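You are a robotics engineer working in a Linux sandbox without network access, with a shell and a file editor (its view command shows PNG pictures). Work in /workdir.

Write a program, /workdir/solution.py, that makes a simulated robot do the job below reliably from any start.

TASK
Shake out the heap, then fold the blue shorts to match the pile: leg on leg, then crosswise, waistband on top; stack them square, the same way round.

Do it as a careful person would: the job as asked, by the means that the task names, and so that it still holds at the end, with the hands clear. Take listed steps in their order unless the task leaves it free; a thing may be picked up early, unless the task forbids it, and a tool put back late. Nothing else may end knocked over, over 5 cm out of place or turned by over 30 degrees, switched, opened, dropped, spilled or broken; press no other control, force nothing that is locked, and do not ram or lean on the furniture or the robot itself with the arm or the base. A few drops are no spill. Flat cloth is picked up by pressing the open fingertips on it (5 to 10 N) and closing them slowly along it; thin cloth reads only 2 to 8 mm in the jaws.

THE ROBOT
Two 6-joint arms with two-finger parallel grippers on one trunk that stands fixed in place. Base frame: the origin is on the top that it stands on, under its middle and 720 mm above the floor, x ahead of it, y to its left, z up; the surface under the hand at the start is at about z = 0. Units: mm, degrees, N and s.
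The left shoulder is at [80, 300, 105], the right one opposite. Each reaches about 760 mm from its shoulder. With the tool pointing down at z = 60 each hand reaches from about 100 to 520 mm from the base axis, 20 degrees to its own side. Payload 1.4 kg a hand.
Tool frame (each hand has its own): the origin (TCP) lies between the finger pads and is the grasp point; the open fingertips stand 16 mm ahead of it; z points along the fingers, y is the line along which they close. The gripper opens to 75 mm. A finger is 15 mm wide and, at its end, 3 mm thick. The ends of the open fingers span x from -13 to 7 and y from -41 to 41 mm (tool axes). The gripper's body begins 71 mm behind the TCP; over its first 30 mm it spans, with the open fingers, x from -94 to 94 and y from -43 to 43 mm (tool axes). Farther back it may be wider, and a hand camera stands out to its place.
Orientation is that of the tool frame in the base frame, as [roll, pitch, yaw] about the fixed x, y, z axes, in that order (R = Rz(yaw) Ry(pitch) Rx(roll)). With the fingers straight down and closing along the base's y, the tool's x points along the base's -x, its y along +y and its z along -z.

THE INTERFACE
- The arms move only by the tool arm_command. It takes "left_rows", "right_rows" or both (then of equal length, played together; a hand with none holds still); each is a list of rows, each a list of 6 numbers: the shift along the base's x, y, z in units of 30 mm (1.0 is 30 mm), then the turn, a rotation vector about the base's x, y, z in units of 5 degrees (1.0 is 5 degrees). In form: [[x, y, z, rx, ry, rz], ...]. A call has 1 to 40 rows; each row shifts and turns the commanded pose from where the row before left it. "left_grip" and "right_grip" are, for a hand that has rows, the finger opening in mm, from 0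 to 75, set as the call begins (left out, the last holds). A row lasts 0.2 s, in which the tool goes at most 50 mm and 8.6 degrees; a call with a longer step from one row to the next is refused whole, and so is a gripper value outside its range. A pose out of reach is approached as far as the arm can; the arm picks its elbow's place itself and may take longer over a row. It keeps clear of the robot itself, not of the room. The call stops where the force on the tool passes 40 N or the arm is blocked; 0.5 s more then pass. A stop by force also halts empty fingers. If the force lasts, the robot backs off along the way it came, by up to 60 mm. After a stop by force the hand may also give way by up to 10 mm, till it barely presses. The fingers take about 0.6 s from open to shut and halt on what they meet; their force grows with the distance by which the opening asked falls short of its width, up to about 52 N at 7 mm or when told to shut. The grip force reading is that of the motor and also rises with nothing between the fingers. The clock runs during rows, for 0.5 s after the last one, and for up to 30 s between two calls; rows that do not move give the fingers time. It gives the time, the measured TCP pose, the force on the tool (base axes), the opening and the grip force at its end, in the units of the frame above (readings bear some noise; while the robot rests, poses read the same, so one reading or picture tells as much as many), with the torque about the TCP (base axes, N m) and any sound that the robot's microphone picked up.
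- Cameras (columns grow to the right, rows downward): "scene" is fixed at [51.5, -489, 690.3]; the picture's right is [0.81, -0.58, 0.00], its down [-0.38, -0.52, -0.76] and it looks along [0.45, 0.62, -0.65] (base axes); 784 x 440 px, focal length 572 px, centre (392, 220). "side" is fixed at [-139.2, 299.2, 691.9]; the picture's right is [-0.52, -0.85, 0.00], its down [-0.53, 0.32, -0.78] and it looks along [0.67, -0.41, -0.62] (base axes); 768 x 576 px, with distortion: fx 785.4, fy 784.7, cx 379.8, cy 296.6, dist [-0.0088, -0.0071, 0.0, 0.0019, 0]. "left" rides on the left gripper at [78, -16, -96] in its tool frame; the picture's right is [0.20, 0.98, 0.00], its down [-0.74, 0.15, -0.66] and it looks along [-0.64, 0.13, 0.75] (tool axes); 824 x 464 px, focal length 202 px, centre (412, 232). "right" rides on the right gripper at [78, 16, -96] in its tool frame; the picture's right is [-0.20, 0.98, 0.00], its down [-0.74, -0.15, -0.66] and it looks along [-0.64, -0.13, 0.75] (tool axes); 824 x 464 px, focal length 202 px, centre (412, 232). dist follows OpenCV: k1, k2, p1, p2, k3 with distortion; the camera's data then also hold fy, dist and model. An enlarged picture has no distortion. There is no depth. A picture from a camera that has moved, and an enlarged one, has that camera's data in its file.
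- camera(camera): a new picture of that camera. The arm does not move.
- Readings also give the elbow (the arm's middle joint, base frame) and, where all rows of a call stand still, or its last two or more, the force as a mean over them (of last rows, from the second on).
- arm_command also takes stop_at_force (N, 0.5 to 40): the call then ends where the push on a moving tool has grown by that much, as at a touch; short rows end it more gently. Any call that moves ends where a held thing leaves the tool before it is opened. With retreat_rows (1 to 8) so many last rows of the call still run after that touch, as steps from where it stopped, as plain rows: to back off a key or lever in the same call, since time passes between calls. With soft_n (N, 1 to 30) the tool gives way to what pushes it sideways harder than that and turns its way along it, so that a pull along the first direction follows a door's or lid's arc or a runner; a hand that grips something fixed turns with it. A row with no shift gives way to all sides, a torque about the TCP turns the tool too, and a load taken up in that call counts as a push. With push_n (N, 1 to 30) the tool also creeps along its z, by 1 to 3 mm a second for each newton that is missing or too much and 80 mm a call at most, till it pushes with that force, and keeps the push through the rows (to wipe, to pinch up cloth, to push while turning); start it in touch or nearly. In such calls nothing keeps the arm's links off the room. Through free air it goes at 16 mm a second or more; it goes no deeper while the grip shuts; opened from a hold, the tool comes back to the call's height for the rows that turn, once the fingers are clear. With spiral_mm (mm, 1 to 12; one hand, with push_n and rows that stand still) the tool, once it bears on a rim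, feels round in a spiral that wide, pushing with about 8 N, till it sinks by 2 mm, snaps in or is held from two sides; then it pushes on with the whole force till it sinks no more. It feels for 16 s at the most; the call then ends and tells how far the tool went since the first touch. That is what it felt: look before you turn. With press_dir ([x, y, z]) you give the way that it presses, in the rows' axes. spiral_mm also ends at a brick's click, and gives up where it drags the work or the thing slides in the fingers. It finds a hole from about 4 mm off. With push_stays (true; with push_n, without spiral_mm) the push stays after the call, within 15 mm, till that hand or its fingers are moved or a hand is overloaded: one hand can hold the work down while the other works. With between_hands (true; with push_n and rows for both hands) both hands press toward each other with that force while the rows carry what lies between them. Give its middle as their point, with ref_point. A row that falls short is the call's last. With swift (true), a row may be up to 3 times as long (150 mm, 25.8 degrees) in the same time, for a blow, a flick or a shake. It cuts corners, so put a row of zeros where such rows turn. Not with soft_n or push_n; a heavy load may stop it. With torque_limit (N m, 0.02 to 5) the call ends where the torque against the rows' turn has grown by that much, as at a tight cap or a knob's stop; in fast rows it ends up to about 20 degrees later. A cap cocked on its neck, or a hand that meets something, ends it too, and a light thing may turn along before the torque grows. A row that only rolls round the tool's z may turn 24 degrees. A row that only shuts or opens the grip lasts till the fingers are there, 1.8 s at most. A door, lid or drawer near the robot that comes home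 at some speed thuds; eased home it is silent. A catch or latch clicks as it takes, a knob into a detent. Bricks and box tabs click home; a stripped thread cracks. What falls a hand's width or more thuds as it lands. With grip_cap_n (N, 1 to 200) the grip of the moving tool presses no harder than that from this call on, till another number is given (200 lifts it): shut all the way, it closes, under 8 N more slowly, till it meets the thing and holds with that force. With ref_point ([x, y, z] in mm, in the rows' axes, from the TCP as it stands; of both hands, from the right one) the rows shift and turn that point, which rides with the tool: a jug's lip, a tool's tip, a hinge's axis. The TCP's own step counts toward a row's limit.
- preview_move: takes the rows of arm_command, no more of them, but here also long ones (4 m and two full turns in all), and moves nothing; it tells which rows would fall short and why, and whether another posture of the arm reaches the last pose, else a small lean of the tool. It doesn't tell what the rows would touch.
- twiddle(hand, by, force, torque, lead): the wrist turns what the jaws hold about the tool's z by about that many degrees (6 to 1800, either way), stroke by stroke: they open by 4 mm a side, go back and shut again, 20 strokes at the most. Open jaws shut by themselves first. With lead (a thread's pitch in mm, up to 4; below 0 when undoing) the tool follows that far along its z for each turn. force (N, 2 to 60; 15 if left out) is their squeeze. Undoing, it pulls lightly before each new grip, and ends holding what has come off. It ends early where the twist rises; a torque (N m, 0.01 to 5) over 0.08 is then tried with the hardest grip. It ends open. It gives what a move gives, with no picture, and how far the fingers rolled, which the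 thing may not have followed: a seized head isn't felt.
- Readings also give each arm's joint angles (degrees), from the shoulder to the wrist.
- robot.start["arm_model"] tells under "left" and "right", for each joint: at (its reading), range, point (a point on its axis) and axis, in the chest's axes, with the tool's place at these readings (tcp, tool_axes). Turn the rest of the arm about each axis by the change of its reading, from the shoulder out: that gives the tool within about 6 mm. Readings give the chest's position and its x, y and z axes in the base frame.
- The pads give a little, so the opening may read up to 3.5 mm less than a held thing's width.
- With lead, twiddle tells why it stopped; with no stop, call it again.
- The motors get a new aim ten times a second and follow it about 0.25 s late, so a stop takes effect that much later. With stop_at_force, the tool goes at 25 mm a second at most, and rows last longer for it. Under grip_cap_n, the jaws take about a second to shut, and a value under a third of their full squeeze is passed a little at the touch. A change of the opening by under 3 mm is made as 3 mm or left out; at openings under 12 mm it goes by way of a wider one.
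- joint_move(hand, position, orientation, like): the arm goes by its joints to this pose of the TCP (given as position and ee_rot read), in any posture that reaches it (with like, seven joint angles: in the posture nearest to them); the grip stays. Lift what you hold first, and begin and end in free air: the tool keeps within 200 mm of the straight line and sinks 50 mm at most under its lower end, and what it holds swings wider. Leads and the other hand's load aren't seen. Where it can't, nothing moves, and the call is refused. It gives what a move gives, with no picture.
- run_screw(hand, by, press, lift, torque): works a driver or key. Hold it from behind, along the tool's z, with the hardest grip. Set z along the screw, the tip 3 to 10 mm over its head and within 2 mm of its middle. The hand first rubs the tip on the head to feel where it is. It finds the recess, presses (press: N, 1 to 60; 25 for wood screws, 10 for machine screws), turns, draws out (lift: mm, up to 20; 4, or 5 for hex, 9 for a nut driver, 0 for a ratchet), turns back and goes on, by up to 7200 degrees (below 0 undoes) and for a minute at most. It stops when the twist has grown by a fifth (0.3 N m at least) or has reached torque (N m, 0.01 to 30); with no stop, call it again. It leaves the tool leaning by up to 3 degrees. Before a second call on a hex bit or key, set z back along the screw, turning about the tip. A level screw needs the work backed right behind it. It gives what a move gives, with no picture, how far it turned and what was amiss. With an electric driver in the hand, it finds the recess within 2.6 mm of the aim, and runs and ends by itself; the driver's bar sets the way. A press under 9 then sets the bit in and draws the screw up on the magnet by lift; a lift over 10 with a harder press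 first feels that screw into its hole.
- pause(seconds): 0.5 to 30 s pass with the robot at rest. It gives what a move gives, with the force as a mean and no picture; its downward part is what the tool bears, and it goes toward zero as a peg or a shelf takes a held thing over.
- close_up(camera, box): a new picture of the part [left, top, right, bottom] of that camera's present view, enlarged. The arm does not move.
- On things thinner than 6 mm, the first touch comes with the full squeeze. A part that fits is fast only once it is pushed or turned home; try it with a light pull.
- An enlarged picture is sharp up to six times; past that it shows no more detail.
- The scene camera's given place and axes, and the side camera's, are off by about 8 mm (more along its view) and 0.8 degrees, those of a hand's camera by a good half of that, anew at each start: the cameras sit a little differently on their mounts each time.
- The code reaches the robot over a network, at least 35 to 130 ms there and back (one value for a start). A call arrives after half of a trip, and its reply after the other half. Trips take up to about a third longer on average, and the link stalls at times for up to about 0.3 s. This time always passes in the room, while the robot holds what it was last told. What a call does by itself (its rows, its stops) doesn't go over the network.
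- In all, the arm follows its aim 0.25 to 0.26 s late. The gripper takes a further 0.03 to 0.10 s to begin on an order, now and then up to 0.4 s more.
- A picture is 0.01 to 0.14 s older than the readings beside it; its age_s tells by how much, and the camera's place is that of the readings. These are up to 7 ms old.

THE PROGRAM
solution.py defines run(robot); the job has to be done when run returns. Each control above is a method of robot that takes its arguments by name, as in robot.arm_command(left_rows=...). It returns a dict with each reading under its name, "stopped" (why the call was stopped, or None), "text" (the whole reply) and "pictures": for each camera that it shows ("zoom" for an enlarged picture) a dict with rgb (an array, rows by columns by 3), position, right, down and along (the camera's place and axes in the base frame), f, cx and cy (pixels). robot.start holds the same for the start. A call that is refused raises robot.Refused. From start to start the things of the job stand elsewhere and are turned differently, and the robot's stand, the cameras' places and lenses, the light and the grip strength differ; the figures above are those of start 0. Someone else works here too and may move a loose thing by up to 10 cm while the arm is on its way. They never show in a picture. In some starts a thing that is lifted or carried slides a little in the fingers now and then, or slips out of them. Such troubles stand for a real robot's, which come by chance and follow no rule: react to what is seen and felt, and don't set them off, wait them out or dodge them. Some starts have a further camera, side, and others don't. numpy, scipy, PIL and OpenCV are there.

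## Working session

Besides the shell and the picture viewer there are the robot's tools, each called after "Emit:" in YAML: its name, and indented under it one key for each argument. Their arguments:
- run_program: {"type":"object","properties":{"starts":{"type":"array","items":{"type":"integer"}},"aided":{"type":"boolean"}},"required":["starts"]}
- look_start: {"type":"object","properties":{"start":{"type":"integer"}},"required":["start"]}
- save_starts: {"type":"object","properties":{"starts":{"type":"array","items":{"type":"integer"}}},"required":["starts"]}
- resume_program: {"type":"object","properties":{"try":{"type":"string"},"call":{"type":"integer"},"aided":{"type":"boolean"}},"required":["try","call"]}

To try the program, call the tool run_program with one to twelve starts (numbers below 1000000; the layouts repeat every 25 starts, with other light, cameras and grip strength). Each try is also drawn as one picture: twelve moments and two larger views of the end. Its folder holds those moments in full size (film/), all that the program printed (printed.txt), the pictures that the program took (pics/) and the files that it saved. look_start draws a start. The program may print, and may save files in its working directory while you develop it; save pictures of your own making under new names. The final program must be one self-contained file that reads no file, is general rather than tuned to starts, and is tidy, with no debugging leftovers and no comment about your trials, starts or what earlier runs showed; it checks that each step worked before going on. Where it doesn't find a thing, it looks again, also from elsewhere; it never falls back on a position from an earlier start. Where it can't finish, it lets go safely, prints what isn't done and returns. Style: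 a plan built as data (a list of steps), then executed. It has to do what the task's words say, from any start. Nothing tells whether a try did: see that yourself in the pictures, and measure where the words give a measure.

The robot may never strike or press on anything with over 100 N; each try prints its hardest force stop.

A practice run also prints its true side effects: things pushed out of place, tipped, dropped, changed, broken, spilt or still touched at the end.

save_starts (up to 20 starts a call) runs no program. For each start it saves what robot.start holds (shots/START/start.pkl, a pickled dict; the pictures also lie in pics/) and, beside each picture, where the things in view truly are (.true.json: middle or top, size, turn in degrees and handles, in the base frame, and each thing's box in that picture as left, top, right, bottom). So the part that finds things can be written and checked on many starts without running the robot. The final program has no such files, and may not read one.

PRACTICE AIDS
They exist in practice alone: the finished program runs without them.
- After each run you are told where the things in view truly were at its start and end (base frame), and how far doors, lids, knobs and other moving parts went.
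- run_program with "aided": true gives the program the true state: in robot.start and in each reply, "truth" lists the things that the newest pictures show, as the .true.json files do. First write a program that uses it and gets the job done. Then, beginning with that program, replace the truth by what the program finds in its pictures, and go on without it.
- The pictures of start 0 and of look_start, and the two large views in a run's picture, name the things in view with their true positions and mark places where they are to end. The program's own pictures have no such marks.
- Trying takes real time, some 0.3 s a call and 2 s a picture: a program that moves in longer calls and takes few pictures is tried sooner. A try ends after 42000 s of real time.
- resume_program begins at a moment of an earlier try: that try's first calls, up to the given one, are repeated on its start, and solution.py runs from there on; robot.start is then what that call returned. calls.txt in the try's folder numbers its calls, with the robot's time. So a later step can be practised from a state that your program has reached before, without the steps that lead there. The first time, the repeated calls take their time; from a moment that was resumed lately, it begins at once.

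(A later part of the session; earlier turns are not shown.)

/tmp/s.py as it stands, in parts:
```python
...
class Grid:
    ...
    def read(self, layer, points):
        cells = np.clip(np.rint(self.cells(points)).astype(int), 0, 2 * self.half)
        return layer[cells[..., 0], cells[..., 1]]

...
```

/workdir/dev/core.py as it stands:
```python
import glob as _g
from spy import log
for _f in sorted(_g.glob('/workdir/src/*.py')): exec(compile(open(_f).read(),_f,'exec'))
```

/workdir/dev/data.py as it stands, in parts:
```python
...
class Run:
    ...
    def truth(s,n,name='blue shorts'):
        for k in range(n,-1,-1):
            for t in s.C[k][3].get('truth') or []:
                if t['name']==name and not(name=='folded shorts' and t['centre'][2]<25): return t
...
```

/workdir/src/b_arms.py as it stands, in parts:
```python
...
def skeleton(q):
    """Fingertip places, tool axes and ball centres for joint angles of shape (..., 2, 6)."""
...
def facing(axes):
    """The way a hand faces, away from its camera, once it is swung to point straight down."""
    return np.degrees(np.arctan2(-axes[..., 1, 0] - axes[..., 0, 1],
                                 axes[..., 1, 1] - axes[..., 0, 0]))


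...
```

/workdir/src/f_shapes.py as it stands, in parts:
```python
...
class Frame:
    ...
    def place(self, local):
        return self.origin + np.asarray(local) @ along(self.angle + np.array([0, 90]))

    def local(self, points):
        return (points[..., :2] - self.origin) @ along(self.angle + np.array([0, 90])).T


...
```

View /workdir/view/a.jpg

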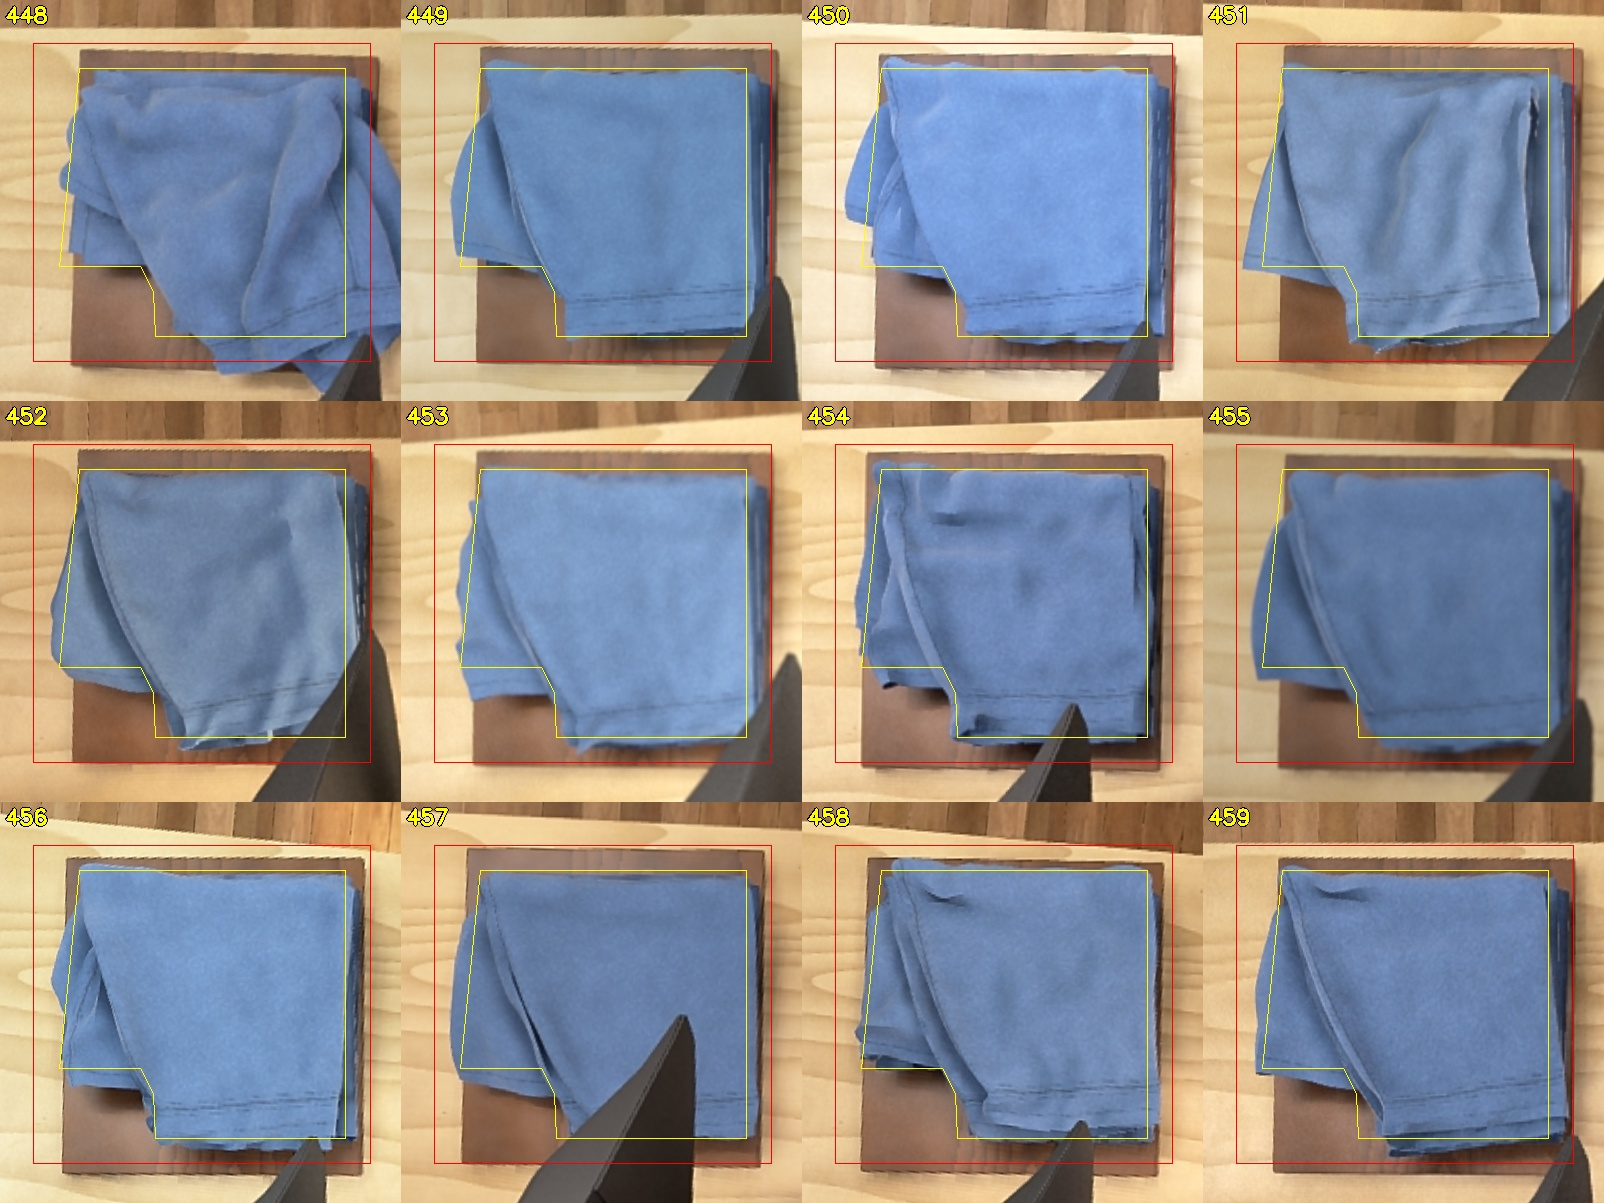

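```bash
cd /workdir; for d in runs/047_* runs/043_* runs/042_* runs/040_*; do s=${d##*start}; echo "$d L$((s%25)) $(grep -E '^(halved|grips|across|placed)' $d/log.txt | tail -4 | tr '\n' ' ' | sed 's/\.0//g; s/\. / /g')"; done | cut -c6-260; cat dev/mock2.py; cat dev/geo.py
```

```text
047_start427 L2 halved -80 3.6 [-16.1  -6.7] [475.5 279 ] grips [[252, 236], [219, 50]] 184 187 across -1 262 12 139 placed 2 [[234, 228], [224, 48]] [67 66.] 
047_start435 L10 halved -82 7.8 [ -8.9 -14.6] [465.3 279.4] grips [[252, 236], [226, 54]] 179 183 across 1 257 13 143 placed 2 [[238, 229], [228, 54]] [67 66.] 
047_start436 L11 halved -81 -0.8 [-4.3 -4.4] [489.9 281 ] grips [[256, 245], [221, 47]] 196 197 across -2 271 10 139 placed 2 [[239, 232], [225, 42]] [62 66.] 
047_start437 L12 halved -81 -3.1 [-4.5 -7.5] [480.9 281 ] grips [[259, 238], [222, 42]] 194 199 across -7 266 10 138 placed 2 [[237, 231], [227, 40]] [69 67.] 
047_start439 L14 halved -80 0.6 [-4  -8.1] [475.7 279.2] grips [[247, 242], [220, 47]] 192 194 across -1 270 10 137 placed 2 [[233, 229], [223, 42]] [72 66.] 
047_start440 L15 halved -80 -0.7 [-4.1 -2.6] [485.4 279.2] grips [[257, 237], [221, 47]] 188 194 across -2 268 11 136 placed 2 [[238, 227], [226, 44]] [71 66.] 
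047_start441 L16 halved -82 7.8 [-8.1 -7.6] [468.8 279.8] grips [[255, 246], [223, 51]] 193 190 across 1 268 11 140 placed 2 [[238, 234], [226, 46]] [66 66.] 
047_start442 L17 halved -81 1.7 [-6.6 -5.4] [485.4 281 ] grips [[251, 240], [224, 46]] 190 190 across -5 271 10 137 placed 2 [[235, 229], [226, 43]] [71 66.] 
047_start443 L18 halved -79 -0.4 [-3.4 -6.8] [484.3 279.4] grips [[250, 235], [215, 50]] 183 181 across -1 268 11 136 placed 2 [[231, 225], [219, 46]] [68 67.] 
047_start444 L19 halved -79 1.6 [-5.4 -4.3] [477.2 281.1] grips [[253, 238], [228, 52]] 182 187 across 1 270 11 136 placed 2 [[238, 224], [227, 46]] [73 65.] 
047_start445 L20 halved -80 2 [-12.8  -4.7] [478.1 281.4] grips [[248, 239], [223, 44]] 192 193 across -3 268 10 136 placed 2 [[234, 227], [223, 41]] [67 66.] 
047_start446 L21 halved -76 0.9 [-3.5 -6.7] [459  285.5] grips [[244, 227], [214, 38]] 186 189 across -7 252 13 137 placed 12 [[225, 227], [217, 46]] [67 66.] 
043_start375 L0 halved -80 7.5 [-8.9 -6.2] [465  279.6] grips [[254, 235], [217, 42]] 192 196 across -6 263 11 134 placed 2 [[227, 227], [218, 40]] [71 67.] 
043_start376 L1 halved -75 -0.1 [-7.9 -5.3] [484.5 281.4] grips [[253, 241], [221, 56]] 182 184 across -2 270 10 139 placed 2 [[226, 228], [221, 49]] [69 64.] 
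043_start377 L2 halved -82 0.5 [-4.4 -8.6] [473.4 275.8] grips [[250, 237], [213, 51]] 185 186 across 0 262 12 137 placed 2 [[226, 226], [216, 45]] [66 66.] 
043_start378 L3 halved -79 -0.3 [-3.4 -3 ] [492.6 279.1] grips [[255, 233], [226, 46]] 184 189 across 0 263 12 131 placed 2 [[241, 218], [230, 39]] [68 67.] 
043_start379 L4 halved -81 0.4 [-3.3 -6.6] [489.1 280 ] grips [[252, 237], [222, 53]] 181 189 across -1 266 11 136 placed 2 [[227, 222], [218, 48]] [78 66.] 
043_start380 L5 halved -81 0.6 [-5.3 -3.7] [476.1 289.4] grips [[249, 247], [227, 42]] 201 200 across -3 275 9 132 placed 2 [[233, 228], [223, 32]] [66 67.] 
043_start387 L12 
043_start394 L19 halved -80 1.7 [-6.8 -4.7] [478.4 279.4] grips [[257, 241], [221, 53]] 186 185 across 1 267 11 137 placed 2 [[232, 225], [219, 46]] [71 67.] 
043_start395 L20 halved -82 3.3 [-5.5 -6.2] [468.1 275.7] grips [[251, 233], [217, 50]] 181 184 across 1 264 12 133 placed 2 [[226, 218], [216, 43]] [71 66.] 
043_start396 L21 
043_start398 L23 halved -80 1 [-2.6 -6.1] [474.3 282.2] grips [[258, 243], [221, 43]] 198 198 across -3 267 11 135 placed 2 [[232, 231], [221, 37]] [73 68.] 
043_start399 L24 halved -80 6.5 [-4.8 -2.4] [466  276.7] grips [[254, 238], [221, 60]] 176 177 across 8 265 13 136 placed 2 [[229, 222], [223, 49]] [70 67.] 
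042_start381 L6 halved -80 0.91 [-10  -10.8] [490.4 283.6] grips [[261, 235], [225, 35]] 198 198 across -11 261 10 134 placed 10 [[244, 229], [236, 36]] [70 67.] 
042_start382 L7 halved -78 0.89 [-3  -6.6] [488.1 287.3] grips [[254, 248], [229, 38]] 206 203 across -7 276 8 132 placed 10 [[243, 230], [232, 31]] [73 66.] 
042_start383 L8 halved -80 0.91 [ -2.4 -19.3] [484.7 277.5] grips [[250, 230], [226, 52]] 174 181 across -1 258 13 136 placed 10 [[237, 220], [228, 51]] [77 65.] 
042_start384 L9 halved -80 0.92 [-2.3 -3.7] [473.6 279.6] grips [[253, 241], [217, 48]] 192 192 across -2 267 11 136 placed 10 [[242, 225], [229, 40]] [69 68.] 
042_start385 L10 halved -81 0.93 [ 0  -2.6] [475.2 281.4] grips [[257, 246], [225, 48]] 196 199 across 0 268 11 137 placed 10 [[240, 231], [231, 41]] [70 65.] 
042_start386 L11 halved -78 0.93 [-2.2 -4.1] [480  281.5] grips [[255, 242], [224, 48]] 191 195 across 0 269 11 135 placed 10 [[243, 227], [235, 40]] [64 69.] 
042_start387 L12 halved -82 0.91 [-0.6 -4.3] [470.6 285.8] grips [[256, 248], [224, 48]] 198 198 across -1 272 10 136 placed 10 [[240, 231], [232, 38]] [72 68.] 
042_start389 L14 halved -76 0.8 [ 39.6 -25.4] [482.2 292.6] grips [[250, 236], [221, 33]] 201 202 across -16 276 6 128 placed 10 [[236, 227], [225, 29]] [68 66.] 
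042_start390 L15 halved -81 0.92 [-2.3 -7.9] [473.4 281.6] grips [[254, 239], [223, 42]] 195 201 across -4 269 10 132 placed 10 [[239, 227], [233, 36]] [71 67.] 
042_start391 L16 halved -79 0.92 [-1.6 -3.3] [473.5 278.6] grips [[250, 241], [219, 48]] 190 190 across -1 267 11 135 placed 10 [[233, 229], [228, 42]] [66 68.] 
042_start392 L17 halved -77 0.86 [ 25.3 -10.8] [479.3 286.3] grips [[244, 228], [222, 51]] 173 172 across -2 272 10 129 placed 10 [[232, 213], [224, 43]] [70 66.] 
042_start393 L18 halved -77 0.91 [-7.8 -4.2] [476.4 283.3] grips [[243, 245], [222, 45]] 196 196 across -3 273 9 133 placed 10 [[236, 228], [226, 36]] [66 65.] 
040_start375 L0 halved -82 0.92 [ -9.1 -12.8] [482.2 280.3] grips [[245, 237], [229, 55]] 177 179 placed 10 [[236, 209], [230, 34]] [65 67.] 
040_start376 L1 halved -76 0.92 [-5.8 -3.8] [490.5 279.1] grips [[246, 237], [227, 54]] 180 179 placed 10 [[236, 212], [230, 34]] [68 67.] 
040_start377 L2 halved -79 0.92 [-7.9 -4.2] [474.8 281.3] grips [[246, 235], [225, 54]] 177 179 placed 10 [[238, 208], [226, 33]] [67 65.] 
040_start378 L3 halved -82 0.93 [-3  -7.2] [476  277.3] grips [[250, 240], [232, 43]] 192 195 placed 10 [[243, 222], [231, 33]] [69 67.] 
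040_start379 L4 halved -81 0.91 [-2.4 -2.9] [479.3 282 ] grips [[246, 238], [226, 48]] 186 186 placed 10 [[233, 213], [223, 36]] [79 69.] 
040_start380 L5 halved -78 0.93 [-9.5 -3 ] [475.4 279.5] grips [[248, 240], [227, 45]] 191 192 placed 10 [[243, 218], [229, 33]] [65 68.] 
040_start400 L0 halved -81 0.92 [-4.3 -4.9] [473.9 279.3] grips [[252, 241], [226, 50]] 188 190 placed 10 [[243, 217], [231, 32]] [69 68.] 
040_start401 L1 halved -79 0.91 [-7.5 -6.6] [485.9 285 ] grips [[249, 245], [221, 55]] 188 191 placed 10 [[237, 220], [224, 34]] [67 67.] 
040_start404 L4 halved -81 0.88 [-2.2 -4.7] [490.8 287.7] grips [[248, 249], [221, 46]] 200 204 placed 10 [[237, 229], [223, 35]] [75 67.] 
040_start405 L5 halved -80 0.92 [-5.5 -5.7] [489.3 280.8] grips [[250, 242], [229, 47]] 191 192 placed 10 [[240, 221], [230, 35]] [69 67.] 
040_start409 L9 halved -81 0.92 [-2.6 -7.6] [473.2 276.1] grips [[248, 232], [231, 46]] 182 186 placed 10 [[246, 211], [230, 33]] [62 67.] 
040_start410 L10 halved -81 0.92 [-2 -5.] [472.5 283.4] grips [[249, 244], [228, 40]] 201 202 placed 10 [[238, 231], [228, 34]] [67 68.] 
# kinematic dry run with drawn cloth
import sys,os; sys.path.insert(0,'/workdir/dev'); sys.path.insert(0,'/workdir')
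from mock import *; import exp,core; from core import *; from data import saved
os.environ['START']=sys.argv[1]; os.makedirs('/tmp/mock',exist_ok=True); os.chdir('/tmp/mock'); open('log.txt','w')
m=Mock(int(sys.argv[1])%25)
class Fake:
    def __init__(s,P): s.P=np.array(P,float); s.place=np.zeros(3); s.axes=np.eye(3)
    def sort(s,pts): return 2*filled(s.g,s.P).astype(np.float32)-1
    def lines(s,pts): return np.zeros(pts.shape[:2])+.1
def fake(e,P): f=Fake(P); f.g=e.grid; return View(e.grid,[f])
def stackview(j): f=Fake(j.pile.place(FOLDED)); f.g=Grid(j.pile.place(MIDDLE),230,2.); return View(f.g,[f],50)
def survey(s):
    t=s.r.truth['folded shorts']; s.pile=Frame(Frame(np.array(t['centre'][:2]),t['yaw']-90).place([-136,-145]),t['yaw']-90); c=s.pile.place([136,145])
    s.arms.planner.bumps[2:]=[(c,180,45)]; s.desk=Frame(np.array([0,np.clip(c[1]+410,-40,175)]),0); s.grid=Grid(s.desk.place([400,0]),(340,360),2.); s.arms.travel(LOOKS[0])
    oc=s.oc(); F=Frame(oc[3][:2],heading(oc[2]-oc[3])); s.view=fake(s,F.place([[-50,0],[150,20],[150,-200],[-80,-200]]))
    core.heap_holds=lambda v:((F.place([-13,2])+SH,along(F.angle+111)),(F.place([69,23])+SH,along(F.angle+68)))
SH=np.zeros(2)
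def look(s):
    if int(sys.argv[1])%25==13 and not SH.any(): SH[:]=70,-100; return s.arms.travel(LOOKS[0],{0:75,1:75})
    z1=s.arms.tips()[1,2]; t=s.arms.tips()[:,:2]; s.arms.travel(LOOKS[0],{0:75,1:75}); f=Frame(t.mean(0),heading(t[0]-t[1])-90); T=s.r.truth['blue shorts']
    pair=s.arms.q is not None and z1>200
    if pair: f=s.f
    s.f=f; G=6 if pair else 22
    if abs(f.angle)<5:
        T['own_corners']=[list(p)+[0] for p in f.place([[300,-250],[300,250],[0,180],[0,-180]])]; T['neck']=list(f.origin)+[0]; L=300
        s.view=fake(s,f.place([[-10,-175],[L,-250],[L,-G],[L-100,0],[L,G],[L,250],[-10,175]]))
    else: s.view=fake(s,Frame(t[0]+[20,25],-80).place(HALVED))
exp.Exp.survey=survey; exp.Exp.look=look; exp.Exp.draw=lambda *a:0; core.bared=lambda *a:0; [setattr(t,'action',a) for t,a in((PLAN[0],survey),)]; _e=iter([-6,12,40 if os.environ.get('REDO') else 5,-6,12,5]); exp.Exp.see_stack=lambda j:(j.arms.travel(LOOKS[1]),j.arms.travel(np.array([LOOKS[1][0],LOOKS[2][1]])),(stackview(j),np.r_[0,0,0,next(_e)]))[2]; core.waistband=lambda v:np.ones(len(v.outline),bool); exp.waistband_ends=lambda v,n:[(p,-90) for p in waist_corners(v,Frame(np.zeros(2),0))]; exp.Exp.end=lambda s:s.view
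def resume(s,run,start):
    survey(s); s.view=saved(run,start,os.environ.get('VIEW','half'))[0]; s.grid=s.view.grid
exp.Exp.resume=resume
_span=Hands.span; Hands.span=lambda s:min(_span(s),365)
import solution; solution.run(m)
import glob,re,numpy as np,sys
np.set_printoptions(suppress=True,precision=1,linewidth=220)
def rows():
  for d in sorted(glob.glob('/workdir/runs/0[234]*_*')):
    try: T=open(d+'/log.txt').read().split('\n')
    except OSError: continue
    L=[l for l in T if l.startswith('end [[')]; G=[l for l in T if l.startswith('grips [[')]
    if not L or not G or 'quad' not in L[0]: continue
    try:
        g=np.array(eval(G[-1][6:G[-1].index(']]')+2]),float); out=[]
        for l in (L[0],L[-1]):
            oc=np.array(eval(l[4:l.index(']]')+2]))[:,:2]; q=np.array(eval(l[l.index('quad')+5:l.index(']]',l.index('quad'))+2])); out.append((oc,q))
    except Exception as e: continue
    oc,q=out[0]
    if len(oc)<5 or abs(oc[4]).max()>60: continue
    yield d.split('/')[-1],g,out,T
if __name__=='__main__':
  A={}
  for name,g,((oc,q),(oc2,q2)),T in rows():
    P=np.vstack([oc,q]); P2=np.vstack([oc2,q2]); fo=q[(q@[1,1]).argmax()]; fi=q[(q@[1,-1]).argmax()]
    A.setdefault(name[:3],[]).append([g[0,0]-g[1,0],g[:,0].mean(),*oc[4],*oc[2],*oc[0],*oc[1],*fo,*fi,*np.ptp(P,axis=0),*np.ptp(P2,axis=0)])
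  print('run n  slant fold | neck | c2 | c0 | c1 | farout | farin | size first | size last')
  for r,a in A.items(): print(r,len(a),np.median(a,0).round().astype(int))
```

```bash
cd /workdir; cat > dev/nk.py <<'E'
# nk.py RUN... : the neck and hands in the pile's frame, hanging over the pile and laid
import sys,glob; sys.path.insert(0,'/workdir/dev')
from data import *
for run in sys.argv[1:]:
  for d in sorted(glob.glob(f'runs/{run}_*'),key=lambda d:int(d.split('start')[1])%25):
    s=int(d.split('start')[1])
    try: R=Run(run,s); L=open(d+'/log.txt').read().split('\n')
    except Exception as e: continue
    k=[i for i,l in enumerate(L) if l.startswith('grips')]
    if not k: continue
    N=[int(l.split()[0][1:]) for l in L[k[-1]:] if l.startswith('#')][:2]
    p=R.truth(max(R.C),'folded shorts'); F=Frame(Frame(np.array(p['centre'][:2]),p['yaw']-90).place([-136,-145]),p['yaw']-90)
    o=[]
    for n in N:
        t=R.truth(n); r=R.C[n][3]; P=np.array([t['neck']]+t['own_corners'])
        loc=lambda P:np.c_[F.local(P),P[:,2]].round().astype(int).tolist()
        o.append(f"rows {len(R.C[n][2].get('left_rows',[]))} neck {loc(P)[0]} side {loc(P)[3]} R {loc(np.array([r['right_position']]))[0]} rot {np.round(r['right_ee_rot']).astype(int).tolist()}")
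    print(run,s,'L%d'%(s%25),F.origin.round().astype(int),' | '.join(o))
E
python3 dev/nk.py 047 043 042 | cut -c1-250
```

```text
Traceback (most recent call last):
  File "/workdir/dev/nk.py", line 17, in <module>
    o.append(f"rows {len(R.C[n][2].get('left_rows',[]))} neck {loc(P)[0]} side {loc(P)[3]} R {loc(np.array([r['right_position']]))[0]} rot {np.round(r['right_ee_rot']).astype(int).tolist()}")
                                                                                                            ~^^^^^^^^^^^^^^^^^^
KeyError: 'right_position'
```

```bash
cd /workdir; sed -i "s/if l.startswith('#')\]\[:2\]/if l.startswith('#') and ' camera ' not in l][:2]/" dev/nk.py; python3 dev/nk.py 047 043 042 | cut -c1-250; grep -A12 '^grips' runs/047_start446/log.txt | cut -c1-220
```

```text
047 427 L2 [ 221 -429] rows 27 neck [-36, 21, 108] side [-42, 151, 79] R [-4, 46, 344] rot [-134, 6, -112] | rows 23 neck [-5, 29, 60] side [-25, 161, 79] R [211, 43, 87] rot [-178, 0, -81]
047 435 L10 [ 322 -447] rows 29 neck [-63, -2, 124] side [-47, 137, 94] R [-5, 58, 331] rot [-148, -2, -104] | rows 21 neck [8, -5, 58] side [-5, 148, 80] R [212, 55, 85] rot [-177, 1, -81]
047 436 L11 [ 262 -425] rows 27 neck [14, 2, 116] side [-29, 140, 107] R [-5, 43, 352] rot [-142, -18, -84] | rows 22 neck [4, 13, 46] side [7, 153, 71] R [217, 43, 91] rot [-178, -2, -69]
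047 437 L12 [ 321 -496] rows 30 neck [-53, -1, 113] side [-64, 164, 95] R [-11, 37, 356] rot [-142, -14, -98] | rows 22 neck [-2, 2, 51] side [-1, 172, 79] R [220, 34, 96] rot [-168, -3, -82]
047 439 L14 [ 215 -464] rows 28 neck [-48, 6, 104] side [-44, 173, 88] R [-2, 58, 334] rot [-142, -7, -104] | rows 23 neck [-21, 9, 42] side [-19, 177, 63] R [211, 49, 84] rot [178, 2, -84]
047 440 L15 [ 204 -493] rows 30 neck [-53, 18, 111] side [-46, 165, 97] R [-5, 58, 332] rot [-144, -9, -111] | rows 24 neck [-13, 26, 50] side [-5, 177, 66] R [208, 45, 81] rot [178, 4, -90]
047 441 L16 [ 271 -412] rows 27 neck [-44, -1, 131] side [-35, 138, 102] R [-1, 46, 331] rot [-146, -13, -82] | rows 22 neck [5, 2, 60] side [-2, 153, 79] R [213, 45, 82] rot [-180, 3, -70]
047 442 L17 [ 247 -385] rows 27 neck [-54, -5, 105] side [-26, 142, 75] R [-5, 44, 342] rot [-136, -2, -91] | rows 23 neck [-17, -2, 49] side [-26, 162, 58] R [212, 43, 86] rot [-175, 7, -70]
047 443 L18 [ 223 -426] rows 28 neck [-40, 21, 118] side [-7, 170, 92] R [4, 52, 326] rot [-142, -6, -95] | rows 23 neck [8, 10, 56] side [5, 172, 53] R [212, 47, 83] rot [178, 4, -70]
047 444 L19 [ 195 -478] rows 29 neck [-61, -11, 134] side [-28, 146, 96] R [5, 53, 326] rot [-144, -10, -107] | rows 22 neck [3, -6, 48] side [1, 161, 62] R [216, 45, 82] rot [177, 4, -83]
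047 445 L20 [ 255 -392] rows 28 neck [-57, 8, 104] side [-35, 157, 87] R [0, 38, 332] rot [-142, -3, -93] | rows 20 neck [-17, 12, 53] side [-14, 176, 77] R [212, 43, 83] rot [180, 4, -70]
047 446 L21 [ 166 -422] rows 29 neck [-17, 68, 102] side [-17, 195, 101] R [7, 61, 322] rot [-155, 38, -164] | rows 32 neck [-15, 38, 63] side [-4, 195, 82] R [204, 41, 82] rot [175, 4, -94]
043 375 L0 [ 311 -451] rows 28 neck [-56, 5, 89] side [-27, 167, 74] R [-2, 43, 328] rot [-148, -7, -99] | rows 22 neck [-15, -3, 55] side [-18, 172, 55] R [211, 44, 89] rot [-175, 0, -76]
043 376 L1 [ 198 -391] rows 30 neck [-43, 29, 111] side [-29, 150, 95] R [3, 52, 326] rot [-142, 28, -126] | rows 40 neck [-21, 34, 56] side [-22, 163, 69] R [208, 43, 82] rot [179, 6, -72]
043 377 L2 [ 221 -429] rows 29 neck [-43, 5, 104] side [-1, 152, 80] R [-6, 44, 336] rot [-134, 3, -108] | rows 23 neck [-17, 2, 54] side [-16, 167, 45] R [194, 40, 87] rot [-178, 2, -81]
043 378 L3 [ 248 -441] rows 27 neck [-51, 12, 109] side [-37, 154, 91] R [3, 53, 328] rot [-143, 3, -113] | rows 22 neck [-16, 10, 51] side [-16, 157, 77] R [208, 42, 81] rot [177, 2, -88]
043 379 L4 [ 295 -502] rows 28 neck [-32, 25, 72] side [-73, 159, 96] R [-8, 47, 332] rot [-151, -14, -95] | rows 23 neck [-27, 35, 33] side [3, 161, 97] R [208, 40, 89] rot [-176, -2, -82]
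043 380 L5 [ 276 -428] rows 28 neck [-60, -8, 118] side [-58, 154, 98] R [-1, 39, 331] rot [-146, -3, -100] | rows 22 neck [-7, -10, 58] side [-15, 160, 67] R [208, 35, 84] rot [-180, 3, -77]
043 394 L19 [ 195 -478] rows 29 neck [-63, 0, 121] side [-59, 148, 75] R [1, 56, 315] rot [-146, -4, -114] | rows 21 neck [4, -11, 56] side [-25, 156, 71] R [208, 49, 85] rot [176, 6, -87]
043 395 L20 [ 255 -392] rows 27 neck [-35, -7, 94] side [-30, 152, 74] R [-1, 40, 323] rot [-143, -7, -85] | rows 22 neck [-16, -8, 52] side [-25, 165, 48] R [205, 45, 83] rot [180, 4, -68]
043 398 L23 [ 303 -430] rows 28 neck [-69, 20, 93] side [-56, 171, 94] R [3, 47, 331] rot [-145, 0, -106] | rows 24 neck [-15, -4, 58] side [-10, 169, 63] R [215, 38, 86] rot [-175, 1, -78]
043 399 L24 [ 247 -432] rows 28 neck [-83, 9, 113] side [-49, 142, 102] R [-1, 47, 338] rot [-140, -10, -93] | rows 22 neck [-18, -1, 56] side [-12, 154, 65] R [209, 47, 82] rot [-179, 0, -73]
042 381 L6 [ 324 -515] rows 29 neck [-64, 16, 92] side [-35, 169, 71] R [-7, 53, 319] rot [-149, 0, -99] | rows 24 neck [-14, 8, 57] side [-12, 180, 71] R [213, 44, 82] rot [-176, 0, -80]
042 382 L7 [ 212 -515] rows 30 neck [-23, 38, 74] side [-58, 189, 88] R [1, 43, 332] rot [-149, -16, -110] | rows 25 neck [-18, 31, 40] side [-8, 181, 63] R [221, 29, 84] rot [-178, 0, -86]
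042 383 L8 [ 320 -516] rows 29 neck [-78, 25, 94] side [-33, 151, 78] R [0, 47, 326] rot [-151, -7, -98] | rows 28 neck [-9, 26, 41] side [4, 168, 60] R [222, 46, 87] rot [-175, -2, -78]
042 384 L9 [ 316 -446] rows 28 neck [-42, 32, 100] side [-11, 155, 94] R [6, 44, 322] rot [-151, -5, -99] | rows 19 neck [0, 19, 61] side [8, 169, 78] R [211, 45, 89] rot [-179, 0, -84]
042 385 L10 [ 322 -447] rows 29 neck [-53, 11, 108] side [-25, 144, 105] R [6, 45, 329] rot [-148, -3, -103] | rows 22 neck [7, 3, 62] side [20, 152, 73] R [222, 41, 86] rot [-175, 0, -82]
042 386 L11 [ 262 -425] rows 27 neck [-39, 7, 113] side [-45, 165, 111] R [-1, 45, 345] rot [-142, -14, -86] | rows 22 neck [1, 9, 64] side [11, 171, 95] R [217, 40, 90] rot [-175, 0, -71]
042 387 L12 [ 321 -496] rows 29 neck [-44, -6, 120] side [-43, 151, 92] R [-7, 38, 347] rot [-142, 3, -122] | rows 25 neck [31, -22, 53] side [6, 143, 57] R [226, 20, 100] rot [-169, -1, -86]
042 389 L14 [ 215 -464] rows 28 neck [-36, 14, 131] side [-52, 184, 138] R [3, 42, 325] rot [-147, -12, -100] | rows 22 neck [23, 11, 48] side [35, 176, 72] R [216, 34, 84] rot [179, 2, -79]
042 390 L15 [ 204 -493] rows 29 neck [-20, -9, 102] side [-30, 154, 84] R [10, 48, 328] rot [-147, -10, -110] | rows 21 neck [-9, 4, 48] side [-3, 169, 65] R [214, 37, 82] rot [179, 3, -93]
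042 391 L16 [ 271 -412] rows 29 neck [-54, 14, 113] side [-26, 161, 80] R [9, 48, 322] rot [-146, -6, -95] | rows 22 neck [-4, 13, 60] side [-10, 180, 80] R [210, 42, 84] rot [179, 2, -71]
042 392 L17 [ 247 -385] rows 29 neck [-9, -1, 121] side [-23, 153, 104] R [7, 42, 334] rot [-143, -14, -74] | rows 21 neck [17, -13, 58] side [8, 153, 83] R [218, 44, 88] rot [-178, 7, -69]
042 393 L18 [ 223 -426] rows 28 neck [-32, 18, 95] side [-26, 174, 86] R [10, 40, 319] rot [-146, -13, -88] | rows 22 neck [-12, 6, 55] side [-18, 171, 74] R [213, 35, 82] rot [177, 2, -70]
grips [[244.0, 227.0], [214.0, 38.0]] 186 189
across -7 252 13 137
#124 t=203.8 real=3364 cpu=0.42 29 {'swift': True} L[ 182. -178.  344.] F[ 1. -6. -5.] w6.8/36 R[ 171. -362.  322.] F[-2.  9.  0.] w5.7/47 n[ 147 -355  102] 
#125 t=None real=3367 cpu=0.00 camera scene ([[247, -162, 127], [274, -149, 175], [141, -227, 102], [191, -254, 103], [145, -355, 102]], 0.09, 344.0)
span 181 [ -77.   25.   34.   84.  -17. -113.] [ 81.  53. -22.]
#126 t=211.2 real=3589 cpu=0.29 32  L[ 376. -183.   94.] F[-3.  3. -1.] w6.6/35 R[ 368. -378.   82.] F[-2.  0.  0.] w5.3/44 n[ 150 -385   63] 
#127 t=212.0 real=3615 cpu=0.00 1  L[ 382. -188.   87.] F[ 2. -1.  3.] w6.6/35 R[ 378. -376.   80.] F[-3. -0.  0.] w5.3/45 n[ 159 -389   64] 
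#128 t=212.8 real=3640 cpu=0.00 1  L[ 382. -188.   87.] F[ 0. -0.  3.] w6.6/36 R[ 384. -374.   81.] F[-4.  0.  0.] w5.3/45 n[ 166 -393   65] 
placed 12 [[225.0, 227.0], [217.0, 46.0]] [67. 66.]
#129 t=214.2 real=3689 cpu=0.00 1 {'left_grip': 30, 'right_grip': 30} L[ 384. -189.   84.] F[ 0. -0.  1.] w29.7/0 R[ 397. -376.   83.] F[-2.  0. -1.] w30.4/0 n[ 166 -396   63] 
#130 t=215.8 real=3733 cpu=0.06 5  L[ 387. -188.  147.] F[ 0. -1.  0.] w29.7/0 R[ 426. -372.  159.] F[-0.  0. -1.] w30.4/0 n[ 166 -396   63] 
#131 t=219.4 real=3743 cpu=0.05 15 {'swift': True, 'left_grip': 75, 'right_grip': 75} L[423. 296. 404.] F[2. 1. 2.] w75.0/0 R[ 251. -178.  485.] F[ 1. -1. -1.] w74.8/0 n[ 166 -396   63] 
#132 t=220.2 real=3744 cpu=0.00 1  L[422. 296. 406.] F[2. 1. 1.] w75.0/0 R[ 252. -178.  485.] F[ 0. -0. -3.] w74.8/0 n[ 166 -396   63] 
```

```bash
cd /workdir; cat > /tmp/q.py <<'E'
import sys,glob; sys.path.insert(0,'/workdir/dev')
from data import *
for run,s in [('047',446),('043',376),('040',376),('040',401),('047',427),('043',377),('047',444),('047',443),('047',441),('047',435)]:
    R=Run(run,s); L=open(R.d+'/log.txt').read().split('\n')
    k=[i for i,l in enumerate(L) if l.startswith('grips')]
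    N=[int(l.split()[0][1:]) for l in L[k[-1]:] if l.startswith('#') and ' camera ' not in l][:2]
    for n in [N[0]-1]+N:
        q=R.q(n); t,a,_=skeleton(q); print(run,s,s%25,n,'qR',q[1].round(),'tip',t[1].round(),'x',a[1,:,0].round(2).tolist(),'z',a[1,:,2].round(2).tolist(),'face',facing(a[1]).round())
    print()
E
python3 /tmp/q.py; cat dev/mock.py
```

```text
047 446 21 123 qR [74. 23. 97. 41. 29. 57.] tip [231.  92.  33.] x [-0.81, -0.17, -0.56] z [0.54, 0.14, -0.83] face 12.0
047 446 21 124 qR [-16. -40.  86.  89.   3. -24.] tip [ 182. -366.  311.] x [-0.75, -0.21, -0.62] z [0.66, -0.25, -0.71] face 7.0
047 446 21 126 qR [ -8.  15.  97.  74.  -4. -95.] tip [ 367. -376.   66.] x [-0.07, -0.99, -0.08] z [-0.09, 0.08, -0.99] face 86.0

043 376 1 293 qR [74. 30. 93. 20. 17. 24.] tip [233. 182.  26.] x [-0.56, -0.52, -0.65] z [0.44, 0.48, -0.76] face 44.0
043 376 1 294 qR [  2. -41.  88.  86.   4. -44.] tip [ 211. -339.  315.] x [-0.51, -0.72, -0.47] z [0.72, -0.05, -0.7] face 45.0
043 376 1 296 qR [  -2.   16.   95.   72.   -5. -111.] tip [ 404. -339.   66.] x [0.31, -0.94, -0.11] z [-0.05, 0.09, -0.99] face 108.0

040 376 1 125 qR [74. 29. 91. 25. 16. 26.] tip [228. 175.  33.] x [-0.59, -0.53, -0.61] z [0.41, 0.46, -0.79] face 43.0
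040 376 1 126 qR [ -6. -38.  88.  87.   4. -60.] tip [ 217. -365.  316.] x [-0.48, -0.82, -0.3] z [0.67, -0.13, -0.73] face 53.0
040 376 1 128 qR [  -4.   18.   92.   72.   -5. -111.] tip [ 418. -350.   67.] x [0.3, -0.95, -0.09] z [-0.03, 0.09, -1.0] face 107.0

040 401 1 105 qR [74. 28. 94. 20. 15. 22.] tip [227. 179.  30.] x [-0.53, -0.55, -0.64] z [0.41, 0.49, -0.77] face 47.0
040 401 1 106 qR [ -5. -38.  88.  87.   3. -54.] tip [ 215. -359.  314.] x [-0.52, -0.77, -0.37] z [0.68, -0.11, -0.73] face 48.0
040 401 1 108 qR [  -5.   17.   94.   72.   -7. -112.] tip [ 408. -349.   67.] x [0.29, -0.95, -0.13] z [-0.03, 0.13, -0.99] face 107.0

047 427 2 126 qR [ 75.  24. 102.  20.  39.  53.] tip [265. 135.  40.] x [-0.65, -0.05, -0.75] z [0.72, 0.26, -0.64] face 10.0
047 427 2 127 qR [-11. -39.  89.  84.   3. -78.] tip [ 229. -386.  333.] x [-0.36, -0.93, -0.11] z [0.7, -0.19, -0.69] face 66.0
047 427 2 129 qR [  -7.   20.   90.   68.   -0. -106.] tip [ 433. -386.   71.] x [0.15, -0.99, 0.01] z [0.04, 0.0, -1.0] face 99.0

043 377 2 113 qR [ 76.  24. 101.  16.  37.  48.] tip [262. 151.  44.] x [-0.64, -0.09, -0.76] z [0.7, 0.33, -0.63] face 14.0
043 377 2 114 qR [-11. -40.  92.  83.   3. -83.] tip [ 227. -388.  325.] x [-0.31, -0.95, -0.04] z [0.69, -0.19, -0.7] face 71.0
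043 377 2 116 qR [  -9.   16.   94.   68.   -3. -107.] tip [ 416. -389.   71.] x [0.15, -0.99, -0.04] z [0.03, 0.04, -1.0] face 98.0

047 444 19 175 qR [ 68.  15. 114.  24.  37.  45.] tip [289.  37.  25.] x [-0.69, -0.19, -0.7] z [0.7, 0.11, -0.71] face 13.0
047 444 19 176 qR [ -25.  -35.   90.   89.    3. -102.] tip [ 211. -429.  313.] x [-0.29, -0.94, 0.17] z [0.51, -0.3, -0.8] face 76.0
047 444 19 178 qR [ -17.   24.   84.   76.   -2. -114.] tip [ 412. -443.   65.] x [0.12, -0.99, -0.07] z [-0.06, 0.06, -1.0] face 97.0

047 443 18 106 qR [74. 26. 96. 26. 21. 26.] tip [238. 144.  27.] x [-0.59, -0.53, -0.61] z [0.48, 0.38, -0.79] face 41.0
047 443 18 107 qR [ -7. -38.  91.  88.   4. -96.] tip [ 233. -376.  313.] x [-0.08, -0.99, 0.11] z [0.61, -0.14, -0.78] face 88.0
047 443 18 109 qR [  -5.   23.   86.   75.   -3. -115.] tip [ 430. -364.   67.] x [0.34, -0.94, -0.08] z [-0.06, 0.06, -1.0] face 110.0

047 441 16 107 qR [73. 28. 98. 19. 36. 40.] tip [286. 139.  26.] x [-0.62, -0.24, -0.75] z [0.7, 0.27, -0.66] face 21.0
047 441 16 108 qR [  -4.  -30.   87.   87.    4. -106.] tip [ 274. -368.  318.] x [0.13, -0.97, 0.22] z [0.57, -0.11, -0.81] face 102.0
047 441 16 110 qR [  -2.   32.   73.   76.   -3. -112.] tip [ 480. -348.   66.] x [0.33, -0.94, -0.06] z [-0.02, 0.05, -1.0] face 109.0

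047 435 10 131 qR [ 74.  26. 100.  26.  43.  56.] tip [280. 108.  28.] x [-0.64, -0.06, -0.76] z [0.75, 0.13, -0.65] face 7.0
047 435 10 132 qR [ -6. -14.  75.  87.   6. -85.] tip [ 322. -391.  318.] x [-0.24, -0.97, 0.04] z [0.51, -0.16, -0.84] face 77.0
047 435 10 134 qR [  -5.   44.   53.   80.   -1. -104.] tip [ 531. -380.   69.] x [0.16, -0.99, -0.01] z [0.05, 0.02, -1.0] face 99.0

import sys,os,pickle,json,glob,numpy as np; sys.path.insert(0,'/workdir/dev')
from kin import Kin,Rot
import core
class Refused(Exception): pass
class Mock:
    Refused=Refused
    def __init__(s,n):
        s.start=pickle.load(open(f'/workdir/shots/{n}/start.pkl','rb')); s.k={h:Kin(h) for h in core.HANDS}; s.t=0; s.w={h:75 for h in core.HANDS}
        s.p={h:(np.array(s.start[h+'_position']),Rot.from_euler('xyz',s.start[h+'_ee_rot'],degrees=True).as_matrix()) for h in core.HANDS}
        s.truth=s.start['truth']=sum([json.load(open(f))['things'] for f in glob.glob(f'/workdir/shots/{n}/pics/*.true.json')],[]); s.pl=core.Planner(core.Body(core.PARKED))
    def q(s): return np.array([s.k[h].ik(*s.p[h]) for h in core.HANDS])
    def reading(s,text=''):
        r=dict(time_s=round(s.t,1),stopped=None,text=text)
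        for h,q,sg in zip(core.HANDS,s.q(),(-1,1)):
            r.update({h+'_position':list(s.p[h][0]),h+'_wrist_force':[0,0,0],h+'_gripper_force':50,h+'_grip_width':s.w[h],h+'_joint angles':[sg*q[0],q[1],0,q[2],q[3],90+sg*q[4],sg*q[5]]})
        return r
    def arm_command(s,**kw):
        worst=0; jump=0; assert len(kw['left_rows'])<=40
        for rows in zip(kw['left_rows'],kw['right_rows']):
            q0=s.q()
            for h,row in zip(core.HANDS,np.array(rows)):
                f=3 if kw.get('swift') else 1; assert np.linalg.norm(row[:3])*30<=50*f and np.linalg.norm(row[3:])*5<=8.6*f
                s.p[h]=(s.p[h][0]+row[:3]*30,Rot.from_rotvec(row[3:]*5,degrees=True).as_matrix()@s.p[h][1]); s.w[h]=max(5,kw.get(h+'_grip',s.w[h]))
            s.t+=.2; os.environ.get("V") and s.pl.cost(s.q(),{})[0]>60 and min(s.p[h][0][2] for h in s.p)>0 and print(round(s.t,1),round(s.pl.cost(s.q(),{})[0]),s.q().round().tolist(),[s.p[h][0].round().tolist() for h in s.p]); worst=max(worst,s.pl.cost(s.q(),{})[0]*(min(s.p[h][0][2] for h in s.p)>0)); jump=max(jump,abs(s.q()-q0).max())
        s.t+=.6
        return s.reading(f'fault {worst:.1f} jump {jump:.0f} q {s.q().round().astype(int).tolist()}')
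    def joint_move(s,hand,position,orientation,like):
        s.p[hand]=(np.array(position),Rot.from_euler('xyz',orientation,degrees=True).as_matrix()); return s.reading('jm')
    def camera(s,camera):
        p=dict(s.start['pictures'][camera])
        if camera in core.HANDS:
            R0=Rot.from_euler('xyz',s.start[camera+'_ee_rot'],degrees=True).as_matrix(); P,R=s.p[camera]; D=R@R0.T
            p['position']=P+D@(np.array(p['position'])-s.start[camera+'_position'])
            for k in('right','down','along'): p[k]=D@p[k]
        return dict(pictures={camera:p},truth=s.truth)
    def close_up(s,camera,box): return dict(pictures={'zoom':s.camera(camera)['pictures'][camera]},truth=s.truth)
if __name__=='__main__':
    os.environ['START']=sys.argv[1]; os.makedirs('/tmp/mock',exist_ok=True); os.chdir('/tmp/mock'); open('log.txt','w')
    sys.path.insert(0,'/workdir'); import solution; solution.run(Mock(int(sys.argv[1])%25))
```

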